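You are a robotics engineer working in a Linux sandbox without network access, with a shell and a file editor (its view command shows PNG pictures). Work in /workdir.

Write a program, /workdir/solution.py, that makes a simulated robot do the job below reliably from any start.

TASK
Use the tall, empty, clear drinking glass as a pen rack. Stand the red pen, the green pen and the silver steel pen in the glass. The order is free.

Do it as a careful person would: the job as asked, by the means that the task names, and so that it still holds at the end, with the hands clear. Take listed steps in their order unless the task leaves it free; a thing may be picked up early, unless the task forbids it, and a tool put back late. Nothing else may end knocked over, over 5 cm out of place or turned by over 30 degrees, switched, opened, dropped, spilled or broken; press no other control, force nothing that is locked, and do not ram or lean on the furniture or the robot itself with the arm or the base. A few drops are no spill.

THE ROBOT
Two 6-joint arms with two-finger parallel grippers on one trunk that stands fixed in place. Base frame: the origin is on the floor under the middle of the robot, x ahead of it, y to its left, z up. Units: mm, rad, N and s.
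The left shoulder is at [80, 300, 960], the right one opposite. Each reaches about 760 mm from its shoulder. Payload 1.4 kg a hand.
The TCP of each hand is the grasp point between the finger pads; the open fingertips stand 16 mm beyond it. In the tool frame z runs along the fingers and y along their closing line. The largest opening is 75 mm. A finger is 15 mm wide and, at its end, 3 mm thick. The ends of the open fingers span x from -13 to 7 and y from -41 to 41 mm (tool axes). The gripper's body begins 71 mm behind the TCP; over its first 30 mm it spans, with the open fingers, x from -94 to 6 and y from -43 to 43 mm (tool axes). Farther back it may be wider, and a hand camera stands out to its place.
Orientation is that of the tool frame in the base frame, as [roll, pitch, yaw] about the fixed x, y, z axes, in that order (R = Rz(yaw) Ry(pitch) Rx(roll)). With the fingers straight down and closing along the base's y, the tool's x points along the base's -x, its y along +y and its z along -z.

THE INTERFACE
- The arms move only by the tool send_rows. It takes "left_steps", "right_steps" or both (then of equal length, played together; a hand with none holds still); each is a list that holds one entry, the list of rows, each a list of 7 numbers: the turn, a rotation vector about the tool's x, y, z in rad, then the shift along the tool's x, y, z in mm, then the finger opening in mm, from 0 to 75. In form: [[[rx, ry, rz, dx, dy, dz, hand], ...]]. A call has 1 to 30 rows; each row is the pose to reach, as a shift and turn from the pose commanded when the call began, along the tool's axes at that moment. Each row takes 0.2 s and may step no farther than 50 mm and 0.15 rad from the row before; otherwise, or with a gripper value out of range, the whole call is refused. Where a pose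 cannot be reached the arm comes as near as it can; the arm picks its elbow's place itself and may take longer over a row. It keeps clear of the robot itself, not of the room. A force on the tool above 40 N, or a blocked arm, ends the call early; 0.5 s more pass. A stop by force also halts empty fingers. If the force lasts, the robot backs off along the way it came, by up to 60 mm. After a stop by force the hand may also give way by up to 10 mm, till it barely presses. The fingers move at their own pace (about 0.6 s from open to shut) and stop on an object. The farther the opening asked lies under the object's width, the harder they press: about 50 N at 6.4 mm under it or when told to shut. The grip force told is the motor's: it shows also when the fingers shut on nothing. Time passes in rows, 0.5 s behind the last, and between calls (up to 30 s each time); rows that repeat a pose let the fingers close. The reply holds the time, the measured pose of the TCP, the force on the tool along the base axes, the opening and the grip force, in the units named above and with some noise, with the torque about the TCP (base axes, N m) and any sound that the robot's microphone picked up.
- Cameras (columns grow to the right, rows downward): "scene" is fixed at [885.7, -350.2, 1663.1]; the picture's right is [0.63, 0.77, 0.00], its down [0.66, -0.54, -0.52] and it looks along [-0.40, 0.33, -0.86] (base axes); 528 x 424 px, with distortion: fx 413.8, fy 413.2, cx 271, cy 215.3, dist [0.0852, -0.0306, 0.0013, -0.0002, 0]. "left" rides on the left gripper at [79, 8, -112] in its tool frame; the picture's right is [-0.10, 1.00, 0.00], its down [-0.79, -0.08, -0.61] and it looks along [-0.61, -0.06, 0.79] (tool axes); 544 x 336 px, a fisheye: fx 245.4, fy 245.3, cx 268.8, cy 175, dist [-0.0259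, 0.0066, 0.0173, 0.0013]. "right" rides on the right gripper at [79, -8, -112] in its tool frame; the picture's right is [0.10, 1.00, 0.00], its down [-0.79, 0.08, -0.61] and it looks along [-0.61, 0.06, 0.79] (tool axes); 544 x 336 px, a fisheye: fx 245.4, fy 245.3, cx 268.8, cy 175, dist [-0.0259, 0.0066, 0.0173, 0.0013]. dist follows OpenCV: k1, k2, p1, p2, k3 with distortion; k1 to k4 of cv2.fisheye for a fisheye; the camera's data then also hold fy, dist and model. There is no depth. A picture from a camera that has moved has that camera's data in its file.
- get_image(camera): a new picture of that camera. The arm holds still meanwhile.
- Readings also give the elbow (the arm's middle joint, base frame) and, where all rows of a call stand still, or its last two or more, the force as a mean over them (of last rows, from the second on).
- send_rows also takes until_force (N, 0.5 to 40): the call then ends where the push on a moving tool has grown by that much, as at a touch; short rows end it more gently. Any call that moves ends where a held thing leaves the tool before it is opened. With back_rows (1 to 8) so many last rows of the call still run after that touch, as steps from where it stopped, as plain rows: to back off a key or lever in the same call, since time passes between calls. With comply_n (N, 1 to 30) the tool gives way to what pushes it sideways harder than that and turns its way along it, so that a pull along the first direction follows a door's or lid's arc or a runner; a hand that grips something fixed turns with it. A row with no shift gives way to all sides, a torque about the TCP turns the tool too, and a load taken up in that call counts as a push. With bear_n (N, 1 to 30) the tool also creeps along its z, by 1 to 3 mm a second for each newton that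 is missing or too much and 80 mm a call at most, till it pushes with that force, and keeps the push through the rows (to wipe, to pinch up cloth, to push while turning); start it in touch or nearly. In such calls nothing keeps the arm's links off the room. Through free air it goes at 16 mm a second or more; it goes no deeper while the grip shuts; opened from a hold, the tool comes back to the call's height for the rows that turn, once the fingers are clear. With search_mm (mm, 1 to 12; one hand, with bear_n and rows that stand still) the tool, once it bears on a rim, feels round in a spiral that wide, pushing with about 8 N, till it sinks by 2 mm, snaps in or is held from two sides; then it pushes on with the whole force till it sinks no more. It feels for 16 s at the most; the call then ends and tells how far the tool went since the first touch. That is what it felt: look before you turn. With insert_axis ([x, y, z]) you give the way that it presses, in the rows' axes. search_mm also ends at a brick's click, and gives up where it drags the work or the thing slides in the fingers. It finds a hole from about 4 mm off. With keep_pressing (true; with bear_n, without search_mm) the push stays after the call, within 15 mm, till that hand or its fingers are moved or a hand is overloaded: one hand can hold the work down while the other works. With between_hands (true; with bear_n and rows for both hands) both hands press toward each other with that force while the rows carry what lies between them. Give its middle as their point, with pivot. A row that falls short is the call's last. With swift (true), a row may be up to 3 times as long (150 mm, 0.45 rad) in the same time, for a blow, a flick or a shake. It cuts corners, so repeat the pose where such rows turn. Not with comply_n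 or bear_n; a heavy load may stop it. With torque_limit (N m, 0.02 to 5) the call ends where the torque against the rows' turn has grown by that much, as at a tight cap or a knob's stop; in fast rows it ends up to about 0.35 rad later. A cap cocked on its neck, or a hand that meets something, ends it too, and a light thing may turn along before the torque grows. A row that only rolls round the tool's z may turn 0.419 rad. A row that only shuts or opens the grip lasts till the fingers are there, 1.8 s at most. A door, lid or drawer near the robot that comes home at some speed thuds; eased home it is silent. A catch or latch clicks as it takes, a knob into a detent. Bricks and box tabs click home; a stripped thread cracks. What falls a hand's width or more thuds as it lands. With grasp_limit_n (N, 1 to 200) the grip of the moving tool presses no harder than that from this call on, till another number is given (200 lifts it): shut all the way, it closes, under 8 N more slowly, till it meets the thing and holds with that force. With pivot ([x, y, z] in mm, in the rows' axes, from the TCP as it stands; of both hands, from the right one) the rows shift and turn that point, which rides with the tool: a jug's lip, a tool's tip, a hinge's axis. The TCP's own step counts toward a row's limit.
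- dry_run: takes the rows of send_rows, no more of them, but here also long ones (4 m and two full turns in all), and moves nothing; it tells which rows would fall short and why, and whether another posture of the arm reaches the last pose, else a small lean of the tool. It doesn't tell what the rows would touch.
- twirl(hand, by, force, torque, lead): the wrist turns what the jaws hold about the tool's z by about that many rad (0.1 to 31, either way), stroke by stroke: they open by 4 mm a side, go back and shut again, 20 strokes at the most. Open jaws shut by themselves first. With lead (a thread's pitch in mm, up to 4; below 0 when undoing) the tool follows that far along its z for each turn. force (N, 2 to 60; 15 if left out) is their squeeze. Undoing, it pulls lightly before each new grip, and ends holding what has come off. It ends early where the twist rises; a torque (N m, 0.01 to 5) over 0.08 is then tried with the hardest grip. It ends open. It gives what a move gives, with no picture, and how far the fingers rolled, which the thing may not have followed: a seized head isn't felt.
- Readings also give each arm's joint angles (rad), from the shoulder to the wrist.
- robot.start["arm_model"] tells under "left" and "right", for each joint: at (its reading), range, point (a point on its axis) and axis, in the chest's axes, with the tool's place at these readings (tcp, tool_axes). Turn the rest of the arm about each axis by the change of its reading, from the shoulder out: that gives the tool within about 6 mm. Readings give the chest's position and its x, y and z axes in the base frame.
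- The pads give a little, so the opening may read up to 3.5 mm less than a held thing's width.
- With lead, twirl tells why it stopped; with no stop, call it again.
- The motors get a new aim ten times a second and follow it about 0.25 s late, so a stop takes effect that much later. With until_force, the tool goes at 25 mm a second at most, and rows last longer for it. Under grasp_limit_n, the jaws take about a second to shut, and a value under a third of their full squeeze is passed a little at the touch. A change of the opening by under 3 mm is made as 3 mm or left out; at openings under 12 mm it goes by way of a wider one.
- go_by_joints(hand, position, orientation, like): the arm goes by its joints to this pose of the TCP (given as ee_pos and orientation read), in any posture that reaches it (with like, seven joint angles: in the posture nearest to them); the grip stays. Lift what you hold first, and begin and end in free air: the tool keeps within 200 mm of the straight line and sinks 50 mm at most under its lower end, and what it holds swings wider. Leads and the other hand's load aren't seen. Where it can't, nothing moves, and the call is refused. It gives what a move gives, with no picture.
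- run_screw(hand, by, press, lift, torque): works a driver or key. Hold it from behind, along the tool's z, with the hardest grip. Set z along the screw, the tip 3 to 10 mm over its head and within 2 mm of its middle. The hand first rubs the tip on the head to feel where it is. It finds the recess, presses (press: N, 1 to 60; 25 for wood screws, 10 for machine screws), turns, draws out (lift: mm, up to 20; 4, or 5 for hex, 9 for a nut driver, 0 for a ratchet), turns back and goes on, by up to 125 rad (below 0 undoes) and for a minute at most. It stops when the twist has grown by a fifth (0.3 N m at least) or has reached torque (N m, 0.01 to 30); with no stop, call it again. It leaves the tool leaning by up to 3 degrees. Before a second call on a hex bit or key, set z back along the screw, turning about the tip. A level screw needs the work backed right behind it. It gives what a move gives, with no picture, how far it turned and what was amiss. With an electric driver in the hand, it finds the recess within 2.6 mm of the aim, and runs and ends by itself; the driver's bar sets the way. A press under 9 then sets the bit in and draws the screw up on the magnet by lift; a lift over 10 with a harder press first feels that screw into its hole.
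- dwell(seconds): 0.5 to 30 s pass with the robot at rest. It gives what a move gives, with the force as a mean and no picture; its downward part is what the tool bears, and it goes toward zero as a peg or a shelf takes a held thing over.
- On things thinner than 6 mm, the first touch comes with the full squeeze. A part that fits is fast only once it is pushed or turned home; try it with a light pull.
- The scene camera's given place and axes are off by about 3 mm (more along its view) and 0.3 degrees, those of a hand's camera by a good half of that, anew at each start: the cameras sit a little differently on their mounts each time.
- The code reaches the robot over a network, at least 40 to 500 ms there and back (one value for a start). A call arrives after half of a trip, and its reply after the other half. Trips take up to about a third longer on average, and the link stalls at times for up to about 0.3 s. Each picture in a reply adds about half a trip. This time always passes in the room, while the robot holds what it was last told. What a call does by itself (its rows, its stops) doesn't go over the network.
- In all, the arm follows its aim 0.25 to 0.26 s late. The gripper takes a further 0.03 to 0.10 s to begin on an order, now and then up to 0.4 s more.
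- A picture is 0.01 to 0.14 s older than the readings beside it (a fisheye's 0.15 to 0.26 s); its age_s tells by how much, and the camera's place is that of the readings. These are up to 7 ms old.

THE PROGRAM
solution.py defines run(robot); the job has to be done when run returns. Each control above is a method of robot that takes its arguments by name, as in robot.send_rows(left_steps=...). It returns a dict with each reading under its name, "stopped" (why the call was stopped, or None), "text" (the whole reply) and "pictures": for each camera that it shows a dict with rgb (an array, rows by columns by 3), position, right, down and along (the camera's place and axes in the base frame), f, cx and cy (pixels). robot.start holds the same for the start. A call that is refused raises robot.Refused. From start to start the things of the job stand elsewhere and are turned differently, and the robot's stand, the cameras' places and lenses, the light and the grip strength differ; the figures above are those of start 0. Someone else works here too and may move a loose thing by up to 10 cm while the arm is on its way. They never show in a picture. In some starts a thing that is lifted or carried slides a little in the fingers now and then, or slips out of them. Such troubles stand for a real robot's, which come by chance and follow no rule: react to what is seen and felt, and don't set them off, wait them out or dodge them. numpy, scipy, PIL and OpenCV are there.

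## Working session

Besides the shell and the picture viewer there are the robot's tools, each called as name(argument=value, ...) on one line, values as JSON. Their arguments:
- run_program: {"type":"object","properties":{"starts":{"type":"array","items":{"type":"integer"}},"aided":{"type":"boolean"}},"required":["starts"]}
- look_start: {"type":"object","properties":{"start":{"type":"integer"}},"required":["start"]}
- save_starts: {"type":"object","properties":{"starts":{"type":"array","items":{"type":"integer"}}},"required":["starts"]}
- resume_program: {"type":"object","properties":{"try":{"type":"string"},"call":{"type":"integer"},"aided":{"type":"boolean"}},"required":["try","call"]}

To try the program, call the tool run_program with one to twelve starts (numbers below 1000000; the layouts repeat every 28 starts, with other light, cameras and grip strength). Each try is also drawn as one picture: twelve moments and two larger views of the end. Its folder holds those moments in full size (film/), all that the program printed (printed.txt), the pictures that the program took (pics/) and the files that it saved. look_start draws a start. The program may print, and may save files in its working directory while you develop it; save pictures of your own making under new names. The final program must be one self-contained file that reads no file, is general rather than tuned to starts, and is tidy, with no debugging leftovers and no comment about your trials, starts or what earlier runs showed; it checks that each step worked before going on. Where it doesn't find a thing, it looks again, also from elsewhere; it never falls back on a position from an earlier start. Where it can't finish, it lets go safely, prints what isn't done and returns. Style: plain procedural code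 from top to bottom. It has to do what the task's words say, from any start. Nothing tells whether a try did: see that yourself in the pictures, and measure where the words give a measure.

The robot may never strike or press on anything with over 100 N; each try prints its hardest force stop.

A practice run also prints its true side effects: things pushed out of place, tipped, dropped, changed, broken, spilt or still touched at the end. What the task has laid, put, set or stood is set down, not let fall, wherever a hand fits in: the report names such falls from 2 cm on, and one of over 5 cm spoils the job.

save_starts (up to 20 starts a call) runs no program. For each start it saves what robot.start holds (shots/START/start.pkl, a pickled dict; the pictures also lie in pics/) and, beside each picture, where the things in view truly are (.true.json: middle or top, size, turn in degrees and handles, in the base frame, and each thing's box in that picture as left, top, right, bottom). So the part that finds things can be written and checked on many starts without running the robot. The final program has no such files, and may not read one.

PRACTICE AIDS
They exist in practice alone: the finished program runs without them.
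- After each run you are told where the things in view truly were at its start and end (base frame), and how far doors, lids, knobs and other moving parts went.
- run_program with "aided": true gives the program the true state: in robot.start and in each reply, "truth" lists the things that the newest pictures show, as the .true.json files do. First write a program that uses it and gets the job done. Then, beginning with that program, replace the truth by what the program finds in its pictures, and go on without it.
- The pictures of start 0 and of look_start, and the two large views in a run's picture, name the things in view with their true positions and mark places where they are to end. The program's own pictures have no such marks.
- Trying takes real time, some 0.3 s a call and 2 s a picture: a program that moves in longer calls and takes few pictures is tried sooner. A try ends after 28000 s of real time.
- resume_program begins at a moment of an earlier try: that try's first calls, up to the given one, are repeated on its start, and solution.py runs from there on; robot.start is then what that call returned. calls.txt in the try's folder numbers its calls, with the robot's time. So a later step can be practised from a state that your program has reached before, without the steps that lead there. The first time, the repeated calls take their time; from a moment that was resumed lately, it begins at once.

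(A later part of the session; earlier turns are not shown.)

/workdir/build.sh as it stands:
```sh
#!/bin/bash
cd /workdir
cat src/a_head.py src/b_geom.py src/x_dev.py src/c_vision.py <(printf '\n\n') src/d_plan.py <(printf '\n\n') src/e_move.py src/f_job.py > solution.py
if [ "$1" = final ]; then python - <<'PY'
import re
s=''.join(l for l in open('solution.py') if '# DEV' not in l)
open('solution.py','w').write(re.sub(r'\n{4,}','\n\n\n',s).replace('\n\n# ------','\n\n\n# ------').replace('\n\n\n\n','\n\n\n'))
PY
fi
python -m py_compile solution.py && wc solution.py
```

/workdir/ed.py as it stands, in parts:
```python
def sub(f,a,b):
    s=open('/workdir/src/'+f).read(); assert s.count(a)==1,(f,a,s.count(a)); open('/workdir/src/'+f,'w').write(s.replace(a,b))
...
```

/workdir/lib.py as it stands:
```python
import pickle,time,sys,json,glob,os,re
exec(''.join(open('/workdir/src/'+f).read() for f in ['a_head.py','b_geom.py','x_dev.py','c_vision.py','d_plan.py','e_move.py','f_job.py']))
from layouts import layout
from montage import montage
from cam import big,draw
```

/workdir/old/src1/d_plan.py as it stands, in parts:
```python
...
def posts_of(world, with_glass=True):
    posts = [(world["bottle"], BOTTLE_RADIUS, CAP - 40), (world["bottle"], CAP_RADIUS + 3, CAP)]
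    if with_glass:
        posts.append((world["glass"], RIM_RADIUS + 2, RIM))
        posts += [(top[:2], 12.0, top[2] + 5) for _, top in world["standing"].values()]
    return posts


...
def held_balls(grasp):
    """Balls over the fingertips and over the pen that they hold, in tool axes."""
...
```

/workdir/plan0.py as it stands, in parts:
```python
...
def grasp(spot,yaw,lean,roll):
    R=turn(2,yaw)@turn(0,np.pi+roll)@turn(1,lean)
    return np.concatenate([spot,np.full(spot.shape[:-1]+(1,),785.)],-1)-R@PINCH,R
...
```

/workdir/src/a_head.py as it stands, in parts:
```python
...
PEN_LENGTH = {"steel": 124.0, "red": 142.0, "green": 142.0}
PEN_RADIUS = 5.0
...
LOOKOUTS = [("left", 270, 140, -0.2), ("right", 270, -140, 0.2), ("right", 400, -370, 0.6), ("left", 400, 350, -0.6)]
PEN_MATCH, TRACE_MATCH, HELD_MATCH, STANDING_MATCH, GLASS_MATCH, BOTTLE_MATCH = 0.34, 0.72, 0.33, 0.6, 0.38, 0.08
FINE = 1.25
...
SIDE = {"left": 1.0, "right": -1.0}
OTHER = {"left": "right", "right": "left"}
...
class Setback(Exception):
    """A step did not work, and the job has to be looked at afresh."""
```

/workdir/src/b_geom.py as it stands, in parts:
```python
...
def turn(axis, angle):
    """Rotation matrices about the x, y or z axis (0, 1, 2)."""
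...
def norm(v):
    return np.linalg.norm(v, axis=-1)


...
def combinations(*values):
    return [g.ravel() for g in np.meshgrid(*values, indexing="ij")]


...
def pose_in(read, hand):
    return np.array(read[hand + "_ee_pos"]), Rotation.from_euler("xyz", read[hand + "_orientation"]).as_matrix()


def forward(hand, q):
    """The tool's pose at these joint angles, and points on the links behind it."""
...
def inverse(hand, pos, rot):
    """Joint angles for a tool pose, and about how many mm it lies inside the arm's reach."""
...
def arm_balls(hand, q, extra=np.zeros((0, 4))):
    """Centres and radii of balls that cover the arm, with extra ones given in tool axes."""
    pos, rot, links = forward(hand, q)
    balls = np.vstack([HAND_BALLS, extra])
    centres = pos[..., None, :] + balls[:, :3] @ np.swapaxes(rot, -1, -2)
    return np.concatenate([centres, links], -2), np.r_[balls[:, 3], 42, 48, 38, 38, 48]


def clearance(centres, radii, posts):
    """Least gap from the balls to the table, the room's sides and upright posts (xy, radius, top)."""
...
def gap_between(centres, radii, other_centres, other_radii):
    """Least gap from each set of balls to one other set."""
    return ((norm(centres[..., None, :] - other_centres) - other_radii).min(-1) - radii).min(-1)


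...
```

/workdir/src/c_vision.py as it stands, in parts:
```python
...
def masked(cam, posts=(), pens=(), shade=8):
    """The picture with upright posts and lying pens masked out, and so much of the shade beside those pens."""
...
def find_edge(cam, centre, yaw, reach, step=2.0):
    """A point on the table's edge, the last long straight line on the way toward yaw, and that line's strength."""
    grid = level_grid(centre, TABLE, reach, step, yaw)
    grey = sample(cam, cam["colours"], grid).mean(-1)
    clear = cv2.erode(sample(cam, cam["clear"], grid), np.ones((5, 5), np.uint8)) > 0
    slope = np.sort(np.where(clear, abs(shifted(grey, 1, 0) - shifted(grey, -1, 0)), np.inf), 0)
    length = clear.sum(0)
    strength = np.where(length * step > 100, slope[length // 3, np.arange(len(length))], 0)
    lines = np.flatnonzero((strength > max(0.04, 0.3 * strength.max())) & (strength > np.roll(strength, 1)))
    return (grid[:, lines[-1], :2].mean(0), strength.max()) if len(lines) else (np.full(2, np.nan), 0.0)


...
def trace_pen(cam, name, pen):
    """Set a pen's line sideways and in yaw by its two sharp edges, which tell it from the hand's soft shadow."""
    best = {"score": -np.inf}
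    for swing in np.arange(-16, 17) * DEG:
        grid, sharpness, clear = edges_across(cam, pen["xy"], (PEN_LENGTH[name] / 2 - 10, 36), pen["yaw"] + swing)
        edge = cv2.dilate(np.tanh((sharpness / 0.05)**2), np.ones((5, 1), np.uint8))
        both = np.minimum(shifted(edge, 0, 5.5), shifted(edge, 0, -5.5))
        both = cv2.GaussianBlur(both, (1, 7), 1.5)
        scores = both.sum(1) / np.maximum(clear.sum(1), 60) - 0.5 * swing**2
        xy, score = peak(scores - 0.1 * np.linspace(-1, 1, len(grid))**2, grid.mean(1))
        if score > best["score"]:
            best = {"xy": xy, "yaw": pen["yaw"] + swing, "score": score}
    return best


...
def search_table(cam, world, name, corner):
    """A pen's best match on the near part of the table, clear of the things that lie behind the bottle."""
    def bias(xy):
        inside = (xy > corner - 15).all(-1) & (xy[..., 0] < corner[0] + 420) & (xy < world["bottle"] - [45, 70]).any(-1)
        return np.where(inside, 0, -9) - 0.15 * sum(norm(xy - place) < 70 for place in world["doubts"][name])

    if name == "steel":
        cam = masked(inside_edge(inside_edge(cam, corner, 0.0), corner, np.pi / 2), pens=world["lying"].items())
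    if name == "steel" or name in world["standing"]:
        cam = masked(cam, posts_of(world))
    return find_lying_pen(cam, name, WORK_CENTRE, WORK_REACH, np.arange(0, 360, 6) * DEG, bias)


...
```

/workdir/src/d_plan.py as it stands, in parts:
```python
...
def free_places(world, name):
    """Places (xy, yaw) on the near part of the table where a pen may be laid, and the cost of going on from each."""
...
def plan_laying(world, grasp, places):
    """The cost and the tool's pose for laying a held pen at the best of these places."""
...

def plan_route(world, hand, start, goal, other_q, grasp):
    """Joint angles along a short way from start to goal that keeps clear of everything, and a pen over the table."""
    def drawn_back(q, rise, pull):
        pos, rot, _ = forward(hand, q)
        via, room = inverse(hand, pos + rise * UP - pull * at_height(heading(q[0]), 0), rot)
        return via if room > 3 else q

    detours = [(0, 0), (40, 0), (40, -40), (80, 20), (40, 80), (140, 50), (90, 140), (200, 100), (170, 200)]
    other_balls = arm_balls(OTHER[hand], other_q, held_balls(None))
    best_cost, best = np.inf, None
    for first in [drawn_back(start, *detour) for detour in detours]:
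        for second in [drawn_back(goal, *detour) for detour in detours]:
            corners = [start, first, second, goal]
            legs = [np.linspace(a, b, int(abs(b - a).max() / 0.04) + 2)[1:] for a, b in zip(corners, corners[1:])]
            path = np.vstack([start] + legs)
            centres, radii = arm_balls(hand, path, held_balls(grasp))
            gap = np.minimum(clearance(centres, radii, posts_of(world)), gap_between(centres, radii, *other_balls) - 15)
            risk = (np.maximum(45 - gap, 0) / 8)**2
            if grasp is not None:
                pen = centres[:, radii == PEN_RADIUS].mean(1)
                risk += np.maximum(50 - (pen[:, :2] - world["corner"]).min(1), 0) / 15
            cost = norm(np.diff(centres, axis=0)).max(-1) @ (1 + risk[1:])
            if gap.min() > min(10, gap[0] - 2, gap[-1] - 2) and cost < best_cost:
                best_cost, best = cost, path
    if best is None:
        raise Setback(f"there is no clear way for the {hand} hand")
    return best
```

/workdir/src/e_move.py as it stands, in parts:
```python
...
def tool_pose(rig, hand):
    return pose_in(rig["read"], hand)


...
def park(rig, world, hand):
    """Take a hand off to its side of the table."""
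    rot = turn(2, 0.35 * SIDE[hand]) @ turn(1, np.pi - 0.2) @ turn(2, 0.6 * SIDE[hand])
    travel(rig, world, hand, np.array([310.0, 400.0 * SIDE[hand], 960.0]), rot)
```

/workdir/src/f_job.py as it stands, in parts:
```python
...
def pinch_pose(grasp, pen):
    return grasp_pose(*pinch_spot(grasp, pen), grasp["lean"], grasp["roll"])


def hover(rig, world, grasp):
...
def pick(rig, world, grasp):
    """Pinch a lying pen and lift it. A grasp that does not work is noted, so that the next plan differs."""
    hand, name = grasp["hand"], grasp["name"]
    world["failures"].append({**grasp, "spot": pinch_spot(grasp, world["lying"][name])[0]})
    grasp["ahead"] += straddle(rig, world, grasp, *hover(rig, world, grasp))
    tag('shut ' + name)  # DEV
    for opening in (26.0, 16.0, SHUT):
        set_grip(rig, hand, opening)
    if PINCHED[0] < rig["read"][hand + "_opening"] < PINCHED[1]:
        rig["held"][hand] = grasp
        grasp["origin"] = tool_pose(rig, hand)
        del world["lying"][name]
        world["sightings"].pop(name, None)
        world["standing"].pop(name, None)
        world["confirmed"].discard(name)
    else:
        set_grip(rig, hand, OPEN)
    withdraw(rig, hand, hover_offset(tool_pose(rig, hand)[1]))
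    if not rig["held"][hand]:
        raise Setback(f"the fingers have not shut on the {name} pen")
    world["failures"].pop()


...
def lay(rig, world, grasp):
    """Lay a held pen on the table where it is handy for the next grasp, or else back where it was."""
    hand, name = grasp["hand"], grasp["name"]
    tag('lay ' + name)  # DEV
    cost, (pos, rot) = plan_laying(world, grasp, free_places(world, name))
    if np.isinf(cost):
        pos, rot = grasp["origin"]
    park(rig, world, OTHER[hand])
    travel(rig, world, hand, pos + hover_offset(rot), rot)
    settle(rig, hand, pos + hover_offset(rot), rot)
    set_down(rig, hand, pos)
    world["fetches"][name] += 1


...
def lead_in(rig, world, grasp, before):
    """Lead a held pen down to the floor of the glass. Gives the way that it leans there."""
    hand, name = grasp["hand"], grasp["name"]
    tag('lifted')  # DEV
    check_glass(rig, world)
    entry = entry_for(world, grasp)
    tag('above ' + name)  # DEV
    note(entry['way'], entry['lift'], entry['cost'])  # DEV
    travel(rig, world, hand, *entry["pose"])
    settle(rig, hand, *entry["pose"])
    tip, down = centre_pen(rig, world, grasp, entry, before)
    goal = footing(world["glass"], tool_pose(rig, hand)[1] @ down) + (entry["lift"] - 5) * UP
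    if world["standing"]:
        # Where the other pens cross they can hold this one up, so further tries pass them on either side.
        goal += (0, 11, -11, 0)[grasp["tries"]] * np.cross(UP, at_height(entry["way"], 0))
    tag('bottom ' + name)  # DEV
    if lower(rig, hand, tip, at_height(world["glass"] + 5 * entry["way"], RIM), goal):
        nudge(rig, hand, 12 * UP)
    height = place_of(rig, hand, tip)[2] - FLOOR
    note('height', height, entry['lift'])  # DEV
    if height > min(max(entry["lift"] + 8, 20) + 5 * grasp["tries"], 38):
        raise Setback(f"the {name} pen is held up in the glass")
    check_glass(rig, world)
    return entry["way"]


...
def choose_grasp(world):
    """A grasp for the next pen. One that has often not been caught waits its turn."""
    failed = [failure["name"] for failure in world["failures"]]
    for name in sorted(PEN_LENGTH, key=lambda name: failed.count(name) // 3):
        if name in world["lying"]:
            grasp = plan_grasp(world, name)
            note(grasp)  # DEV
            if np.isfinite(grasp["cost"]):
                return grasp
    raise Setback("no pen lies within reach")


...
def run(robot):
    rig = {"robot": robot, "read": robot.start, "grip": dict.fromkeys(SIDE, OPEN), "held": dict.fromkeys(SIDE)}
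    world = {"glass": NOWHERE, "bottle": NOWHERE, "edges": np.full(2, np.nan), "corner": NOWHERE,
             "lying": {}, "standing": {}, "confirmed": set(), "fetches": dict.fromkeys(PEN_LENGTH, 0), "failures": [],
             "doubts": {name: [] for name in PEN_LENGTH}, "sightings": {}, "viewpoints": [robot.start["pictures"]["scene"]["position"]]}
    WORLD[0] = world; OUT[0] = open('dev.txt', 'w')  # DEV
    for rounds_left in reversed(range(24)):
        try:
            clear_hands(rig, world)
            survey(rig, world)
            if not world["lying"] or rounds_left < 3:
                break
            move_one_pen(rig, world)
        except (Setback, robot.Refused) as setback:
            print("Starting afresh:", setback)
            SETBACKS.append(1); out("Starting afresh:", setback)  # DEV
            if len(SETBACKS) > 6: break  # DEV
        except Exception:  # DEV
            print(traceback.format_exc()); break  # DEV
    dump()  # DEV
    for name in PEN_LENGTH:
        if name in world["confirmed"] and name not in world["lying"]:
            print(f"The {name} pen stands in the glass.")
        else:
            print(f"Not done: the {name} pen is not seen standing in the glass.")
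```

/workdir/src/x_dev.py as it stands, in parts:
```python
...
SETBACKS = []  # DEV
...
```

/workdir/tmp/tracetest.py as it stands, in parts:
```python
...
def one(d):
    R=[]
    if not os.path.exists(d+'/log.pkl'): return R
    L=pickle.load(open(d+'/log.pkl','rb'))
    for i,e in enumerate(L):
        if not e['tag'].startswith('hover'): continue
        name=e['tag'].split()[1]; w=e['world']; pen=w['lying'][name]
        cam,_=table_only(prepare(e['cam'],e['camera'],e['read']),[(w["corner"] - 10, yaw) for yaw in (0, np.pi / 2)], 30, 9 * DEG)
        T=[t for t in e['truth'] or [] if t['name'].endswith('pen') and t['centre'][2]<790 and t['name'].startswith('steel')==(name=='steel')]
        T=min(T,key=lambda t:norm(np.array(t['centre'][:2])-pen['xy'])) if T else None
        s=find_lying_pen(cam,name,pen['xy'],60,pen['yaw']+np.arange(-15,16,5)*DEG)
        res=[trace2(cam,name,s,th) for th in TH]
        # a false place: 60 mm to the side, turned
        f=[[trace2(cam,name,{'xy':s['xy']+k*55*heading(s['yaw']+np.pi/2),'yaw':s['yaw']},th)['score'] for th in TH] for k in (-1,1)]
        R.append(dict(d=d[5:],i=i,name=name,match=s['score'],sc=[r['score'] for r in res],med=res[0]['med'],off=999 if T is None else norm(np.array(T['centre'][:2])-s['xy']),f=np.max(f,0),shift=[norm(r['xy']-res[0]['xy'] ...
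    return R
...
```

View /workdir/tmp/m1.png

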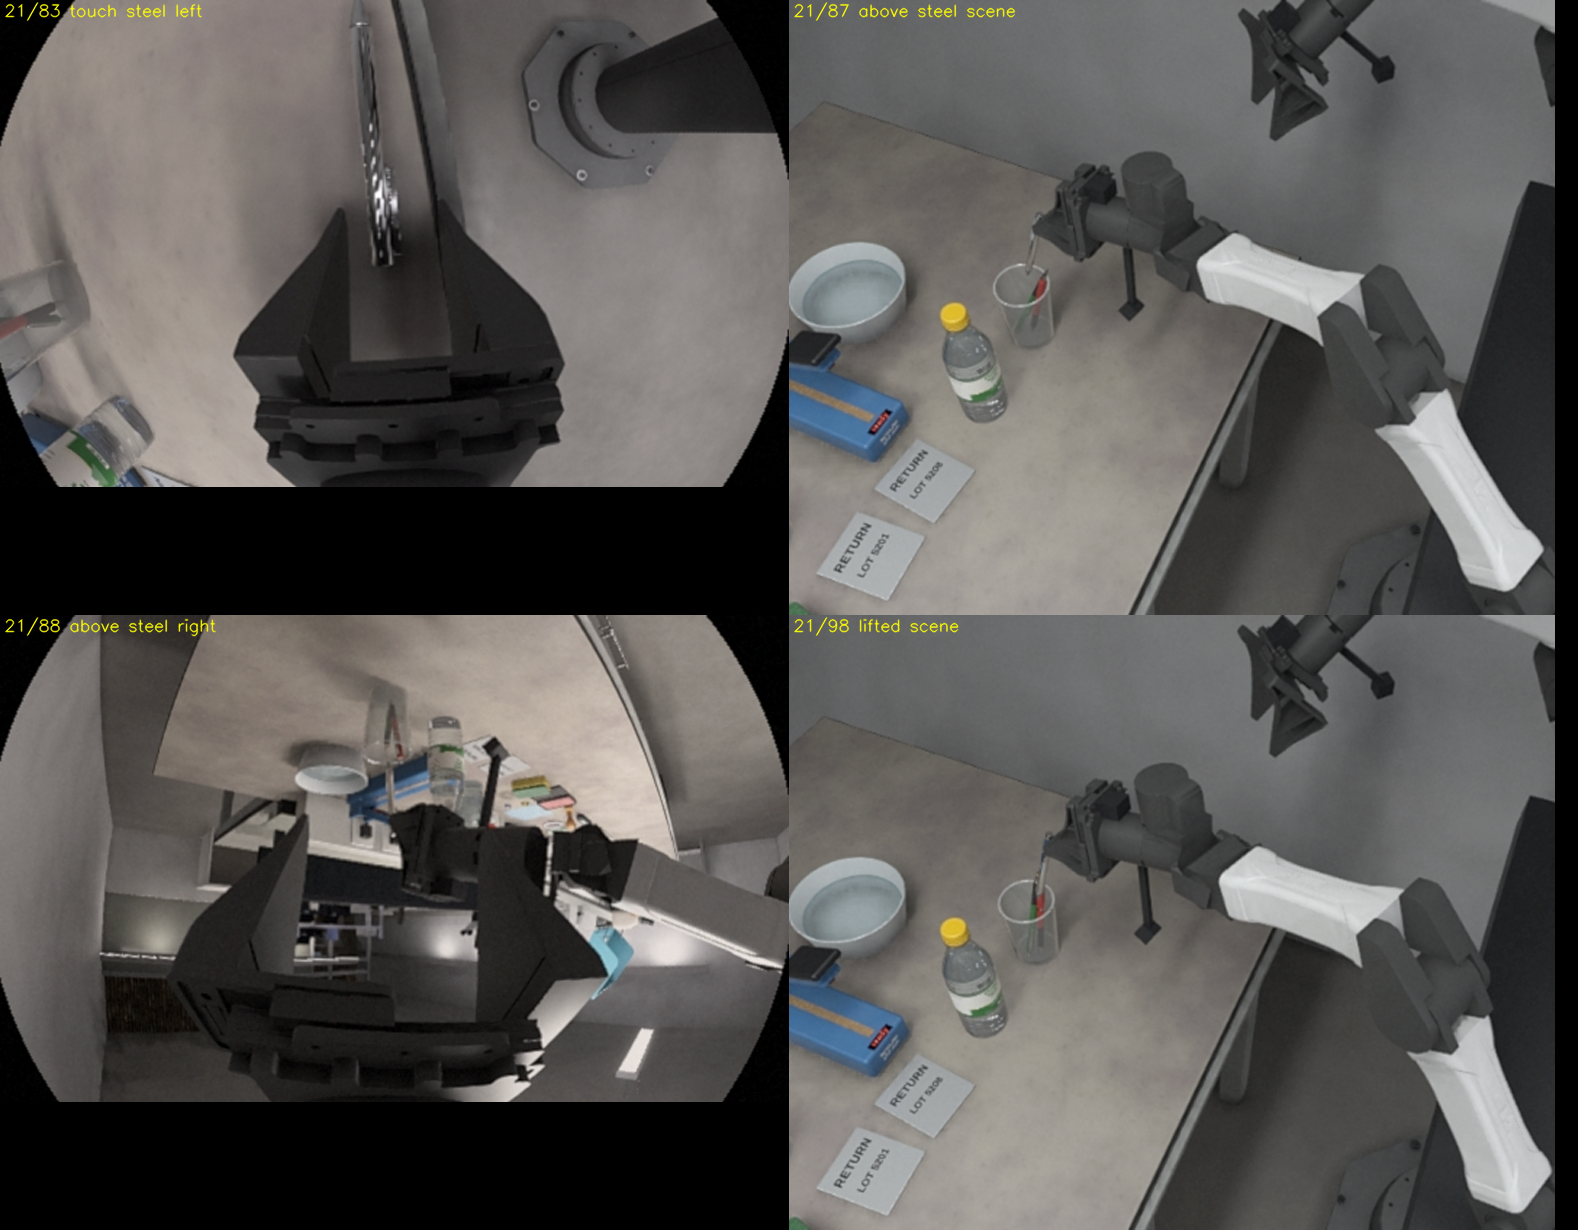

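```bash
cd /workdir && export OMP_NUM_THREADS=1 && rm -rf old/src_b2 && cp -r src old/src_b2 && cat ed.py && cat > tmp/edit1.py <<'E'
import sys; sys.path.insert(0,'.')
from ed import *
s=open('src/d_plan.py').read()
s=s[:s.index('def plan_route')]+'''def plan_route(world, hand, start, goal, other_q, grasp):
    """Joint angles along a short way from start to goal that keeps clear of everything, and a pen over the table."""
    def detours(q):
        pos, rot, _ = forward(hand, q)
        shifts = np.stack(combinations([40, 0, -40, -90, -180], [0, -35, 35, -80, 80], [0, 40, 90, 180]), -1)
        vias, room = inverse(hand, pos + shifts @ turn(2, q[0]).T, rot)
        return [q, *vias[room > 3]]

    def route(*vias):
        corners = [start, *vias, goal]
        legs = [np.linspace(a, b, int(abs(b - a).max() / 0.04) + 2)[1:] for a, b in zip(corners, corners[1:])]
        path = np.vstack([start] + legs)
        centres, radii = arm_balls(hand, path, own_balls)
        gap = np.minimum(clearance(centres, radii, posts_of(world)), gap_between(centres, radii, *other_balls) - 15)
        risk = (np.maximum(45 - gap, 0) / 8)**2
        if grasp is not None:
            pen = centres[:, radii == PEN_RADIUS].mean(1)
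            risk += np.maximum(50 - (pen[:, :2] - world["corner"]).min(1), 0) / 15
        squeeze = max(min(10, gap[0] - 2, gap[-1] - 2) - gap.min(), 0)
        cost = norm(np.diff(centres, axis=0)).max(-1) @ (1 + risk[1:]) + 1000 * squeeze
        return {"cost": cost, "squeeze": squeeze, "vias": vias, "path": path}

    own_balls, other_balls = held_balls(grasp), arm_balls(OTHER[hand], other_q, held_balls(None))
    firsts, seconds = detours(start), detours(goal)
    best = min((route(a, b) for a in firsts[::12] for b in seconds[::12]), key=lambda way: way["cost"])
    for _ in range(2):
        best = min((route(via, best["vias"][1]) for via in firsts), key=lambda way: way["cost"])
        best = min((route(best["vias"][0], via) for via in seconds), key=lambda way: way["cost"])
    if best["squeeze"] > 6:
        raise Setback(f"there is no clear way for the {hand} hand")
    return best["path"]


'''
open('src/d_plan.py','w').write(s)
sub('e_move.py','''    """Take a hand off to its side of the table."""''','''    """Take a hand back to its side, where it hides none of the table."""''')
sub('e_move.py','np.array([310.0, 400.0 * SIDE[hand], 960.0])','np.array([240.0, 430.0 * SIDE[hand], 950.0])')
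sub('c_vision.py','''    if name == "steel" or name in world["standing"]:
        cam = masked(cam, posts_of(world))
''','''    cam = masked(cam, posts_of(world, with_glass=name == "steel" or name in world["standing"]))
''')
sub('c_vision.py','(sharpness / 0.05)**2','(sharpness / 0.035)**2')
sub('c_vision.py','scores - 0.1 * np.linspace','scores - 0.2 * np.linspace')
sub('c_vision.py','length * step > 100','length > 40')
sub('a_head.py','0.34, 0.72, 0.33','0.34, 0.6, 0.33')
sub('f_job.py','''    for name in sorted(PEN_LENGTH, key=lambda name: failed.count(name) // 3):''','''    for name in sorted(PEN_LENGTH, key=lambda name: failed.count(name) // 5):''')
sub('f_job.py','''                return grasp
    raise''','''                return grasp
            world["doubts"][name].append(world["lying"][name]["match"])
    raise''')
sub('f_job.py','+ 5 * grasp["tries"], 38)','+ 7 * grasp["tries"], 43)')
sub('f_job.py','''    cost, (pos, rot) = plan_laying(world, grasp, free_places(world, name))
    if np.isinf(cost):
        pos, rot = grasp["origin"]
''','''    grasp["lays"] += 1
    pos, rot = grasp["origin"]
    if grasp["lays"] % 2:
        cost, pose = plan_laying(world, grasp, free_places(world, name))
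        if np.isfinite(cost):
            pos, rot = pose
''')
sub('f_job.py','''Lay a held pen on the table where it is handy for the next grasp, or else back where it was.''','''Lay a held pen on the table where it is handy for the next grasp or, where that fails, back where it was.''')
sub('f_job.py','''        grasp["origin"] = tool_pose(rig, hand)
''','''        grasp.update(origin=tool_pose(rig, hand), lays=0)
''')
sub('f_job.py','len(SETBACKS) > 6','len(SETBACKS) > 10')
E
python3 tmp/edit1.py && python3 tmp/route1.py 2>&1 | grep -v "^[0-9]* -\?[0-9]* -\?[0-9]* \[" ; cat tmp/pentest.py | head -40
```

```text
def sub(f,a,b):
    s=open('/workdir/src/'+f).read(); assert s.count(a)==1,(f,a,s.count(a)); open('/workdir/src/'+f,'w').write(s.replace(a,b))
def between(f,a,b,new):
    s=open('/workdir/src/'+f).read(); i=s.index(a); j=s.index(b,i) if b else len(s); open('/workdir/src/'+f,'w').write(s[:i]+new+s[j:])
{'name': 'red', 'hand': 'left', 'flip': 3.14, 'skew': 0.0, 'lean': -0.79, 'roll': -0.17, 'ahead': 28.0, 'fetch': True, 'cost': 44.06}
lay 8.267585337263426 [485.   -97.23 797.65] [3.14 0.79 1.57] from [638.47 141.38 830.21] [2.9  0.83 2.87]
[-0.34  0.9   1.32  0.11 -0.29 -0.05] [-0.61  0.97  1.07  0.57  0.62  0.78] 44.13984078913825
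22.507898740810354
30.434034971020097
76
{'name': 'red', 'hand': 'left', 'flip': 3.14, 'skew': 0.0, 'lean': -0.61, 'roll': 0.0, 'ahead': 28.0, 'fetch': True, 'cost': 11.36}
lay 3.5599090708400354 [469.75 147.6  798.27] [3.14 0.61 1.31] from [593.28 222.63 838.69] [3.12 0.62 2.02]
[-0.05  0.94  1.06  0.8   0.53  0.98] [-0.2   0.74  1.38  1.06  0.61  1.64] 62.29065636213997
9.321873996767977
43.47507224983667
19
import sys; sys.path.insert(0,'.')
from lib import *
from multiprocessing import Pool
cv2.setNumThreads(1)
def one(s):
    d=pickle.load(open(f'shots/{s}/start.pkl','rb')); L=layout(s); t=time.time()
    cam=prepare(d['pictures']['scene'],'scene',d)
    corner=np.nan_to_num(find_corner(cam),nan=-350)
    w=dict(glass=L['glass'],bottle=L['bottle'],corner=corner,standing={},lying={},doubts={n:[] for n in PEN_LENGTH})
    for n in ('red','green','steel'): w['lying'][n]=search_table(cam,w,n,corner)
    P=w['lying']; t=time.time()-t
    c2=masked(cam,pens=[(n,dict(xy=v[0],yaw=v[1])) for n,v in L['pens'].items()]+list(P.items()))
    P2={n:search_table(c2,w,n,corner) for n in PEN_LENGTH}
    return [(s,n,P[n]['xy']-L['pens'][n][0],((P[n]['yaw']-L['pens'][n][1])/DEG+90)%(360 if n!='steel' else 180)-90,P[n]['score'],P2[n]['score'],P2[n]['xy']-L['edges'],t) for n in PEN_LENGTH]
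if __name__=='__main__':
    with Pool(2) as p:
        R=sum(p.map(one,range(int(sys.argv[1]),int(sys.argv[2]))),[])
    for n in PEN_LENGTH:
        Q=[r for r in R if r[1]==n]; Q.sort(key=lambda r:r[4]-r[5]-(norm(r[2])>25)-(abs(r[3])>6))
        for r in Q[:9]: print(r[0],n,r[2].round(),'%.0f  %.2f/%.2f'%r[3:6],r[6].round(),'%.1fs'%r[7])
        print(np.percentile([r[4] for r in Q],[0,2,5,25,50,100]),np.percentile([r[5] for r in Q],[0,50,75,95,98,100]),np.percentile([norm(r[2]) for r in Q],[50,90,98,100]))
```

```bash
cd /workdir && export OMP_NUM_THREADS=1 && cat > tmp/routetest.py <<'E'
import sys; sys.path.insert(0,'.')
from lib import *
import lib
from multiprocessing import Pool
src=open('old/src_b2/d_plan.py').read(); exec(src[src.index('def plan_route'):].replace('def plan_route','def old_route'),lib.__dict__)
def rate(world,hand,path,oq,grasp):
    c,r=arm_balls(hand,path,held_balls(grasp)); gap=np.minimum(clearance(c,r,posts_of(world)),gap_between(c,r,*arm_balls(OTHER[hand],oq,held_balls(None)))-15)
    risk=(np.maximum(45-gap,0)/8)**2; d=norm(np.diff(c,axis=0)).max(-1)
    return d@(1+risk[1:]),d.sum(),gap.min(),min(gap[0],gap[-1])
def one(d):
    R=[]; L=pickle.load(open(d+'/log.pkl','rb')); rng=np.random.default_rng(1)
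    for k,e in enumerate(L):
        if not e['tag'].startswith('hover'): continue
        hand=e['camera']; w=e['world']; q=inverse(hand,*pose_in(e['read'],hand))[0]; oq=inverse(OTHER[hand],*pose_in(e['read'],OTHER[hand]))[0]
        rot = turn(2, 0.35 * SIDE[hand]) @ turn(1, np.pi - 0.2) @ turn(2, 0.6 * SIDE[hand])
        pq=inverse(hand,np.array([240.0, 430.0 * SIDE[hand], 950.0]), rot)[0]
        jobs=[(pq,q,None)]
        nx=[x for x in L[k:k+8] if x['tag'].startswith('above') and x['held'][hand]]
        if nx: jobs.append((q,inverse(hand,*pose_in(nx[0]['read'],hand))[0],nx[0]['held'][hand]))
        for a,b,g in jobs:
            o=[]
            for f in (lib.old_route,plan_route):
                t=time.time()
                try: o.append(rate(w,hand,f(w,hand,a,b,oq,g),oq,g)+(time.time()-t,))
                except Setback: o.append((9999,0,-99,0,0))
            R.append((d,k,g is not None,*o))
    return R
with Pool(2) as p: R=sum(p.map(one,sorted(glob.glob('runs/01[89]_*'))),[])
A=np.array([r[3] for r in R]);B=np.array([r[4] for r in R])
print(len(R),'fails',(A[:,0]==9999).sum(),(B[:,0]==9999).sum(),'time',A[:,4].mean(),B[:,4].mean())
print('ratio',np.percentile(B[:,0]/A[:,0],[0,10,50,90,99,100]))
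for i in np.argsort(-B[:,0]/A[:,0])[:5]: print(R[i][:3],A[i],B[i])
for i in np.argsort(B[:,2])[:8]: print(R[i][:3],A[i],B[i])
E
time python3 tmp/routetest.py; time python3 tmp/pentest.py 0 120
```

```text
232 fails 0 0 time 0.1684930663684319 0.6016779233669413
ratio [0.76 0.92 0.98 1.   1.03 1.1 ]
('runs/018_start48', 62, True) [855.5  524.32  10.09  10.09   0.21] [945.14 505.06  10.09  10.09   0.7 ]
('runs/018_start104', 166, True) [765.58 565.87  16.8   16.8    0.32] [805.03 581.79  16.8   16.8    1.13]
('runs/018_start168', 49, True) [782.17 602.98  18.51  18.51   0.21] [807.35 602.24  18.51  18.51   0.76]
('runs/018_start31', 44, True) [808.87 597.9   19.67  19.67   0.19] [830.59 606.16  19.67  19.67   0.84]
('runs/019_start84', 37, True) [712.32 536.23  17.6   17.6    0.19] [730.47 485.95  17.6   17.6    0.65]
('runs/018_start48', 62, True) [855.5  524.32  10.09  10.09   0.21] [945.14 505.06  10.09  10.09   0.7 ]
('runs/018_start186', 36, True) [792.45 570.94  15.42  15.42   0.17] [803.18 515.4   15.42  15.42   0.69]
('runs/018_start104', 166, True) [765.58 565.87  16.8   16.8    0.32] [805.03 581.79  16.8   16.8    1.13]
('runs/019_start31', 15, False) [1032.95  601.79   17.54   17.54    0.11] [842.92 609.98  17.54  17.54   0.44]
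('runs/019_start84', 37, True) [712.32 536.23  17.6   17.6    0.19] [730.47 485.95  17.6   17.6    0.65]
('runs/019_start48', 42, True) [763.69 518.32  18.29  18.29   0.2 ] [780.91 585.2   18.29  18.29   0.87]
('runs/019_start97', 39, True) [785.07 529.72  18.31  18.31   0.23] [769.61 598.55  18.31  18.31   1.06]
('runs/018_start168', 49, True) [782.17 602.98  18.51  18.51   0.21] [807.35 602.24  18.51  18.51   0.76]
91 steel [4. 4.] 7  0.59/0.36 [359. 374.] 2.4s
79 steel [ -6. -34.] -1  0.50/0.19 [392. 192.] 2.3s
102 steel [-2.  0.] -7  0.65/0.29 [356. 380.] 2.5s
90 steel [ 6. -6.] -2  0.62/0.52 [ 61. 382.] 2.5s
15 steel [ 1. -0.] 0  0.43/0.29 [361. 370.] 2.6s
115 steel [18. -2.] 3  0.38/0.23 [252. 216.] 2.5s
24 steel [  5. -18.] 3  0.51/0.33 [362. 372.] 2.5s
63 steel [ 9. -2.] -2  0.43/0.24 [370. 380.] 2.4s
119 steel [12. -4.] 1  0.56/0.36 [365. 370.] 2.4s
[0.38 0.44 0.5  0.62 0.72 0.86] [0.14 0.29 0.34 0.39 0.4  0.52] [ 7.18 13.06 19.89 33.95]
24 red [-0.  5.] -3  0.45/0.17 [240.   4.] 2.5s
33 red [2. 8.] -3  0.50/0.19 [272. 232.] 2.4s
89 red [0. 5.] -3  0.58/0.17 [88. -8.] 2.5s
117 red [-0.  2.] -3  0.61/0.19 [248.  -2.] 2.6s
5 red [-8.  9.] -4  0.60/0.18 [304.  14.] 2.4s
114 red [-7. -0.] -4  0.63/0.20 [94. -2.] 2.4s
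11 red [ 3. 12.] -4  0.63/0.19 [84.  6.] 2.5s
72 red [  2. -10.] -3  0.62/0.16 [ 10. 458.] 2.5s
100 red [-2.  0.] -3  0.58/0.12 [  5. 288.] 2.4s
[0.45 0.58 0.61 0.73 0.77 0.82] [0.11 0.17 0.19 0.2  0.2  0.21] [ 5.15 10.79 11.82 14.53]
84 green [-2.  2.] 4  0.28/0.18 [ -8. 164.] 2.4s
79 green [-6. -7.] -4  0.48/0.17 [  2. 423.] 2.3s
62 green [0. 0.] -3  0.49/0.16 [ 15. 474.] 2.4s
63 green [  8. -14.] 0  0.49/0.15 [ 12. 535.] 2.4s
45 green [-4. -6.] 2  0.50/0.11 [228.  -2.] 2.5s
48 green [2. 3.] -3  0.58/0.18 [ 6. 82.] 2.6s
88 green [3. 6.] -4  0.55/0.15 [ 14. 407.] 2.4s
104 green [ 4. -4.] -3  0.59/0.17 [ 2. 70.] 2.4s
33 green [2. 2.] -1  0.64/0.19 [272. 232.] 2.4s
[0.28 0.49 0.57 0.74 0.78 0.82] [0.11 0.17 0.19 0.2  0.2  0.21] [ 4.96 10.73 15.13 17.67]
real	1m37.184s
user	2m49.958s
sys	0m5.257s

real	4m52.924s
user	9m31.353s
sys	0m4.824s
```

```bash
cd /workdir && ./build.sh && wc -l solution.py
```

```text
 1369  9229 69579 solution.py
1369 solution.py
```

run_program(starts=[31,165,21,116,200,201,202,203,204,205,206,207], aided=true)

```text
start 31: the program ran to its end; ended at 384 s after 290 calls; force stops 0; side effects: none; picture: runs/020_start31/film.png
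truly, at the start (base frame, mm): pen middle [642.0, 87.0, 785.0], turned 178.0 degrees; drinking glass middle [605.0, -7.0, 838.0], turned 37.0 degrees; pen middle [551.0, -197.0, 785.0], turned 83.0 degrees; steel pen middle [432.0, -39.0, 785.0], turned 65.0 degrees; water bottle middle [720.0, 200.0, 886.0], turned -90.0 degrees; foil pouch middle [730.0, 330.0, 782.0], turned -95.0 degrees; lid middle [720.0, 200.0, 990.0], turned -90.0 degrees; foil pouch middle [730.0, 440.0, 782.0], turned -86.0 degrees; sponge middle [725.0, 565.0, 796.0]
truly, at the end (base frame, mm): pen middle [599.0, 13.0, 858.0], turned 114.0 degrees; drinking glass middle [603.0, -7.0, 838.0], turned 33.0 degrees; pen middle [584.0, -6.0, 858.0], turned 6.0 degrees; steel pen middle [600.0, -17.0, 851.0], turned 81.0 degrees
truly, parts that move: sealer arm turns from 0 (shut) to 24 (open) degrees: -0 at the start, -0 to -0 on the way, -0 at the end
Once more: the red pen is held up in the glass
The steel pen stands in the glass.
The red pen stands in the glass.
The green pen stands in the glass.

start 165: the program ran to its end; ended at 351 s after 260 calls; force stops 0; side effects: none; picture: runs/020_start165/film.png
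truly, at the start (base frame, mm): pen middle [579.0, 195.0, 785.0], turned -65.0 degrees; drinking glass middle [624.0, 63.0, 838.0], turned -99.0 degrees; pen middle [651.0, -118.0, 785.0], turned 148.0 degrees; steel pen middle [454.0, 91.0, 785.0], turned 116.0 degrees; water bottle middle [720.0, 200.0, 886.0], turned -90.0 degrees; foil pouch middle [730.0, 330.0, 782.0], turned -95.0 degrees; lid middle [720.0, 200.0, 990.0], turned -90.0 degrees; foil pouch middle [730.0, 440.0, 782.0], turned -86.0 degrees; sponge middle [725.0, 565.0, 796.0]
truly, at the end (base frame, mm): pen middle [614.0, 51.0, 853.0], turned -6.0 degrees; drinking glass middle [621.0, 62.0, 838.0], turned -108.0 degrees; pen middle [605.0, 71.0, 857.0], turned 158.0 degrees; steel pen middle [622.0, 60.0, 845.0], turned -165.0 degrees
truly, parts that move: sealer arm turns from 0 (shut) to 24 (open) degrees: -0 at the start, -0 to -0 on the way, -0 at the end
The steel pen stands in the glass.
The red pen stands in the glass.
The green pen stands in the glass.

start 21: the program ran to its end; ended at 572 s after 404 calls; force stops 0; side effects: none; picture: runs/020_start21/film.png
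truly, at the start (base frame, mm): pen middle [569.0, 335.0, 785.0], turned 175.0 degrees; drinking glass middle [775.0, 114.0, 838.0], turned 12.0 degrees; pen middle [587.0, -73.0, 785.0], turned 20.0 degrees; steel pen middle [560.0, 172.0, 785.0], turned -29.0 degrees
truly, at the end (base frame, mm): pen middle [760.0, 103.0, 857.0], turned -156.0 degrees; drinking glass middle [775.0, 114.0, 838.0], turned 12.0 degrees; pen middle [768.0, 96.0, 856.0], turned -158.0 degrees; steel pen middle [765.0, 123.0, 845.0], turned 31.0 degrees
truly, parts that move: sealer arm turns from 0 (shut) to 24 (open) degrees: -0 at the start, -0 to -0 on the way, -0 at the end; top bench pedestal drawer slides from 0 (shut) to 455 (open) mm: 0 at the start, 0 to 0 on the way, 0 at the end
Starting afresh: the fingers have not shut on the steel pen
Once more: the green pen is held up in the glass
The steel pen stands in the glass.
The red pen stands in the glass.
The green pen stands in the glass.

start 116: the program ran to its end; ended at 570 s after 373 calls; force stops 0; side effects: none; picture: runs/020_start116/film.png
truly, at the start (base frame, mm): pen middle [581.0, 303.0, 785.0], turned 141.0 degrees; drinking glass middle [773.0, 58.0, 838.0], turned -38.0 degrees; pen middle [660.0, -191.0, 785.0], turned 143.0 degrees; steel pen middle [536.0, -14.0, 785.0], turned 144.0 degrees
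truly, at the end (base frame, mm): pen middle [767.0, 71.0, 853.0], turned 168.0 degrees; drinking glass middle [773.0, 58.0, 838.0], turned -37.0 degrees; pen middle [768.0, 60.0, 852.0], turned -11.0 degrees; steel pen middle [760.0, 52.0, 848.0], turned -131.0 degrees
truly, parts that move: sealer arm turns from 0 (shut) to 24 (open) degrees: -0 at the start, -0 to -0 on the way, -0 at the end; top bench pedestal drawer slides from 0 (shut) to 455 (open) mm: 0 at the start, 0 to 0 on the way, 0 at the end
Once more: the green pen is held up in the glass
The steel pen stands in the glass.
The red pen stands in the glass.
The green pen stands in the glass.

start 200: the program ran to its end; ended at 526 s after 394 calls; force stops 0; side effects: none; picture: runs/020_start200/film.png
truly, at the start (base frame, mm): pen middle [581.0, 303.0, 785.0], turned 141.0 degrees; drinking glass middle [773.0, 58.0, 838.0], turned -38.0 degrees; pen middle [660.0, -191.0, 785.0], turned 143.0 degrees; steel pen middle [536.0, -14.0, 785.0], turned 144.0 degrees
truly, at the end (base frame, mm): pen middle [780.0, 70.0, 852.0], turned -90.0 degrees; drinking glass middle [784.0, 64.0, 838.0], turned -41.0 degrees; pen middle [790.0, 52.0, 853.0], turned 48.0 degrees; steel pen middle [768.0, 59.0, 849.0], turned -96.0 degrees
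truly, parts that move: sealer arm turns from 0 (shut) to 24 (open) degrees: -0 at the start, -0 to -0 on the way, -0 at the end; top bench pedestal drawer slides from 0 (shut) to 455 (open) mm: 0 at the start, 0 to 0 on the way, 0 at the end
Once more: the steel pen is held up in the glass
Once more: the steel pen does not come to the middle of the glass
The steel pen stands in the glass.
The red pen stands in the glass.
The green pen stands in the glass.

start 201: the program ran to its end; ended at 404 s after 234 calls; force stops 0; side effects: none; picture: runs/020_start201/film.png
truly, at the start (base frame, mm): pen middle [469.0, 255.0, 785.0], turned 54.0 degrees; drinking glass middle [699.0, -48.0, 838.0], turned 155.0 degrees; pen middle [672.0, -205.0, 785.0], turned -14.0 degrees; steel pen middle [476.0, -116.0, 785.0], turned 110.0 degrees; water bottle middle [720.0, 200.0, 886.0], turned -90.0 degrees; foil pouch middle [730.0, 330.0, 782.0], turned -95.0 degrees; lid middle [720.0, 200.0, 990.0], turned -90.0 degrees; foil pouch middle [730.0, 440.0, 782.0], turned -86.0 degrees; sponge middle [725.0, 565.0, 796.0]
truly, at the end (base frame, mm): pen middle [681.0, -39.0, 858.0], turned -19.0 degrees; drinking glass middle [698.0, -49.0, 838.0], turned 155.0 degrees; pen middle [686.0, -64.0, 858.0], turned 43.0 degrees; steel pen middle [710.0, -33.0, 850.0], turned 69.0 degrees
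truly, parts that move: sealer arm turns from 0 (shut) to 24 (open) degrees: -0 at the start, -0 to -0 on the way, -0 at the end
The steel pen stands in the glass.
The red pen stands in the glass.
The green pen stands in the glass.

start 202: the program ran to its end; ended at 490 s after 296 calls; force stops 0; side effects: none; picture: runs/020_start202/film.png
truly, at the start (base frame, mm): pen middle [538.0, -19.0, 785.0], turned 117.0 degrees; drinking glass middle [672.0, -82.0, 838.0], turned -166.0 degrees; pen middle [566.0, -199.0, 785.0], turned -178.0 degrees; steel pen middle [389.0, -63.0, 785.0], turned 114.0 degrees; foil pouch middle [680.0, 280.0, 782.0], turned -95.0 degrees; foil pouch middle [680.0, 390.0, 782.0], turned -86.0 degrees; water bottle middle [670.0, 150.0, 886.0], turned -90.0 degrees; lid middle [670.0, 150.0, 990.0], turned -90.0 degrees; sponge middle [675.0, 515.0, 796.0]; beaker middle [820.0, 430.0, 841.0], turned -90.0 degrees; top bench pedestal drawer middle [573.0, 450.0, 503.0], slid to 0.0 (shut 0.0, open 455.0)
truly, at the end (base frame, mm): pen middle [661.0, -99.0, 857.0], turned 24.0 degrees; drinking glass middle [672.0, -83.0, 838.0], turned -167.0 degrees; pen middle [655.0, -78.0, 857.0], turned -5.0 degrees; steel pen middle [694.0, -86.0, 850.0], turned 168.0 degrees
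truly, parts that move: top bench pedestal drawer slides from 0 (shut) to 455 (open) mm: 0 at the start, 0 to 0 on the way, 0 at the end; sealer arm turns from 0 (shut) to 24 (open) degrees: -0 at the start, -0 to -0 on the way, -0 at the end
Starting afresh: the steel pen lies too far from where it was seen
The steel pen stands in the glass.
The red pen stands in the glass.
The green pen stands in the glass.

start 203: the program ran to its end; ended at 416 s after 295 calls; force stops 0; side effects: none; picture: runs/020_start203/film.png
truly, at the start (base frame, mm): pen middle [535.0, 284.0, 785.0], turned -63.0 degrees; drinking glass middle [691.0, -23.0, 838.0], turned 116.0 degrees; pen middle [627.0, -160.0, 785.0], turned -81.0 degrees; steel pen middle [448.0, 138.0, 785.0], turned 37.0 degrees; water bottle middle [720.0, 200.0, 886.0], turned -90.0 degrees; foil pouch middle [730.0, 330.0, 782.0], turned -95.0 degrees; lid middle [720.0, 200.0, 990.0], turned -90.0 degrees; foil pouch middle [730.0, 440.0, 782.0], turned -86.0 degrees; sponge middle [725.0, 565.0, 796.0]
truly, at the end (base frame, mm): pen middle [694.0, -41.0, 857.0], turned 78.0 degrees; drinking glass middle [691.0, -22.0, 838.0], turned 116.0 degrees; pen middle [712.0, -14.0, 858.0], turned 5.0 degrees; steel pen middle [687.0, -17.0, 844.0], turned -126.0 degrees
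truly, parts that move: sealer arm turns from 0 (shut) to 24 (open) degrees: -0 at the start, -0 to -0 on the way, -0 at the end; top bench pedestal drawer slides from 0 (shut) to 455 (open) mm: 0 at the start, 0 to 0 on the way, 0 at the end
Starting afresh: the pen has slipped out of the left hand
The steel pen stands in the glass.
The red pen stands in the glass.
The green pen stands in the glass.

start 204: the program ran to its end; ended at 467 s after 347 calls; force stops 0; side effects: none; picture: runs/020_start204/film.png
truly, at the start (base frame, mm): pen middle [602.0, 234.0, 785.0], turned 167.0 degrees; drinking glass middle [754.0, -45.0, 838.0], turned -111.0 degrees; pen middle [701.0, -202.0, 785.0], turned 137.0 degrees; steel pen middle [548.0, -119.0, 785.0], turned 62.0 degrees; water bottle middle [770.0, 200.0, 886.0], turned -90.0 degrees; foil pouch middle [780.0, 330.0, 782.0], turned -95.0 degrees; lid middle [770.0, 200.0, 990.0], turned -90.0 degrees; foil pouch middle [780.0, 440.0, 782.0], turned -86.0 degrees
truly, at the end (base frame, mm): pen middle [750.0, -34.0, 852.0], turned -25.0 degrees; drinking glass middle [752.0, -45.0, 838.0], turned -107.0 degrees; pen middle [740.0, -41.0, 854.0], turned -140.0 degrees; steel pen middle [747.0, -51.0, 844.0], turned 117.0 degrees
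truly, parts that move: sealer arm turns from 0 (shut) to 24 (open) degrees: -0 at the start, -0 to -0 on the way, -0 at the end
The steel pen stands in the glass.
The red pen stands in the glass.
The green pen stands in the glass.

start 205: the program ran to its end; ended at 479 s after 337 calls; force stops 0; side effects: none; picture: runs/020_start205/film.png
truly, at the start (base frame, mm): pen middle [545.0, 156.0, 785.0], turned -149.0 degrees; drinking glass middle [634.0, -33.0, 838.0], turned -16.0 degrees; pen middle [586.0, -185.0, 785.0], turned -149.0 degrees; steel pen middle [504.0, -86.0, 785.0], turned 36.0 degrees; foil pouch middle [730.0, 280.0, 782.0], turned -95.0 degrees; water bottle middle [720.0, 150.0, 886.0], turned -90.0 degrees; foil pouch middle [730.0, 390.0, 782.0], turned -86.0 degrees; lid middle [720.0, 150.0, 990.0], turned -90.0 degrees; sponge middle [725.0, 515.0, 796.0]
truly, at the end (base frame, mm): pen middle [626.0, -14.0, 857.0], turned 140.0 degrees; drinking glass middle [632.0, -34.0, 838.0], turned -16.0 degrees; pen middle [612.0, -35.0, 858.0], turned -163.0 degrees; steel pen middle [636.0, -29.0, 845.0], turned 63.0 degrees
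truly, parts that move: sealer arm turns from 0 (shut) to 24 (open) degrees: -0 at the start, -0 to -0 on the way, -0 at the end
Once more: the steel pen is not seen clearly over the glass
Once more: the steel pen has turned between the fingers
The steel pen stands in the glass.
The red pen stands in the glass.
The green pen stands in the glass.

start 206: the program ran to its end; ended at 520 s after 338 calls; force stops 0; side effects: none; picture: runs/020_start206/film.png
truly, at the start (base frame, mm): pen middle [582.0, 175.0, 785.0], turned 75.0 degrees; drinking glass middle [667.0, 16.0, 838.0], turned 95.0 degrees; pen middle [529.0, -82.0, 785.0], turned 172.0 degrees; steel pen middle [449.0, 53.0, 785.0], turned -69.0 degrees; water bottle middle [720.0, 200.0, 886.0], turned -90.0 degrees; foil pouch middle [730.0, 330.0, 782.0], turned -95.0 degrees; lid middle [720.0, 200.0, 990.0], turned -90.0 degrees; foil pouch middle [730.0, 440.0, 782.0], turned -86.0 degrees; sponge middle [725.0, 565.0, 796.0]
truly, at the end (base frame, mm): pen middle [687.0, 5.0, 858.0], turned 136.0 degrees; drinking glass middle [666.0, 16.0, 838.0], turned 93.0 degrees; pen middle [663.0, 35.0, 858.0], turned -77.0 degrees; steel pen middle [645.0, 21.0, 850.0], turned 172.0 degrees
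truly, parts that move: sealer arm turns from 0 (shut) to 24 (open) degrees: -0 at the start, -0 to -0 on the way, -0 at the end
Starting afresh: the fingers do not get astride the steel pen
Starting afresh: the green pen lies too far from where it was seen
The steel pen stands in the glass.
The red pen stands in the glass.
The green pen stands in the glass.

start 207: the program ran to its end; ended at 408 s after 232 calls; force stops 0; side effects: none; picture: runs/020_start207/film.png
truly, at the start (base frame, mm): pen middle [568.0, 242.0, 785.0], turned 52.0 degrees; drinking glass middle [654.0, 79.0, 838.0], turned -53.0 degrees; pen middle [562.0, -151.0, 785.0], turned -104.0 degrees; steel pen middle [448.0, -24.0, 785.0], turned 152.0 degrees; water bottle middle [720.0, 200.0, 886.0], turned -90.0 degrees; foil pouch middle [730.0, 330.0, 782.0], turned -95.0 degrees; lid middle [720.0, 200.0, 990.0], turned -90.0 degrees; foil pouch middle [730.0, 440.0, 782.0], turned -86.0 degrees; sponge middle [725.0, 565.0, 796.0]
truly, at the end (base frame, mm): pen middle [630.0, 67.0, 860.0], turned -2.0 degrees; drinking glass middle [654.0, 78.0, 838.0], turned -54.0 degrees; pen middle [640.0, 60.0, 858.0], turned -146.0 degrees; steel pen middle [659.0, 99.0, 850.0], turned 66.0 degrees
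truly, parts that move: sealer arm turns from 0 (shut) to 24 (open) degrees: -0 at the start, -0 to -0 on the way, -0 at the end; top bench pedestal drawer slides from 0 (shut) to 455 (open) mm: 0 at the start, 0 to 0 on the way, 0 at the end
Once more: the green pen is held up in the glass
The steel pen stands in the glass.
The red pen stands in the glass.
The green pen stands in the glass.
```

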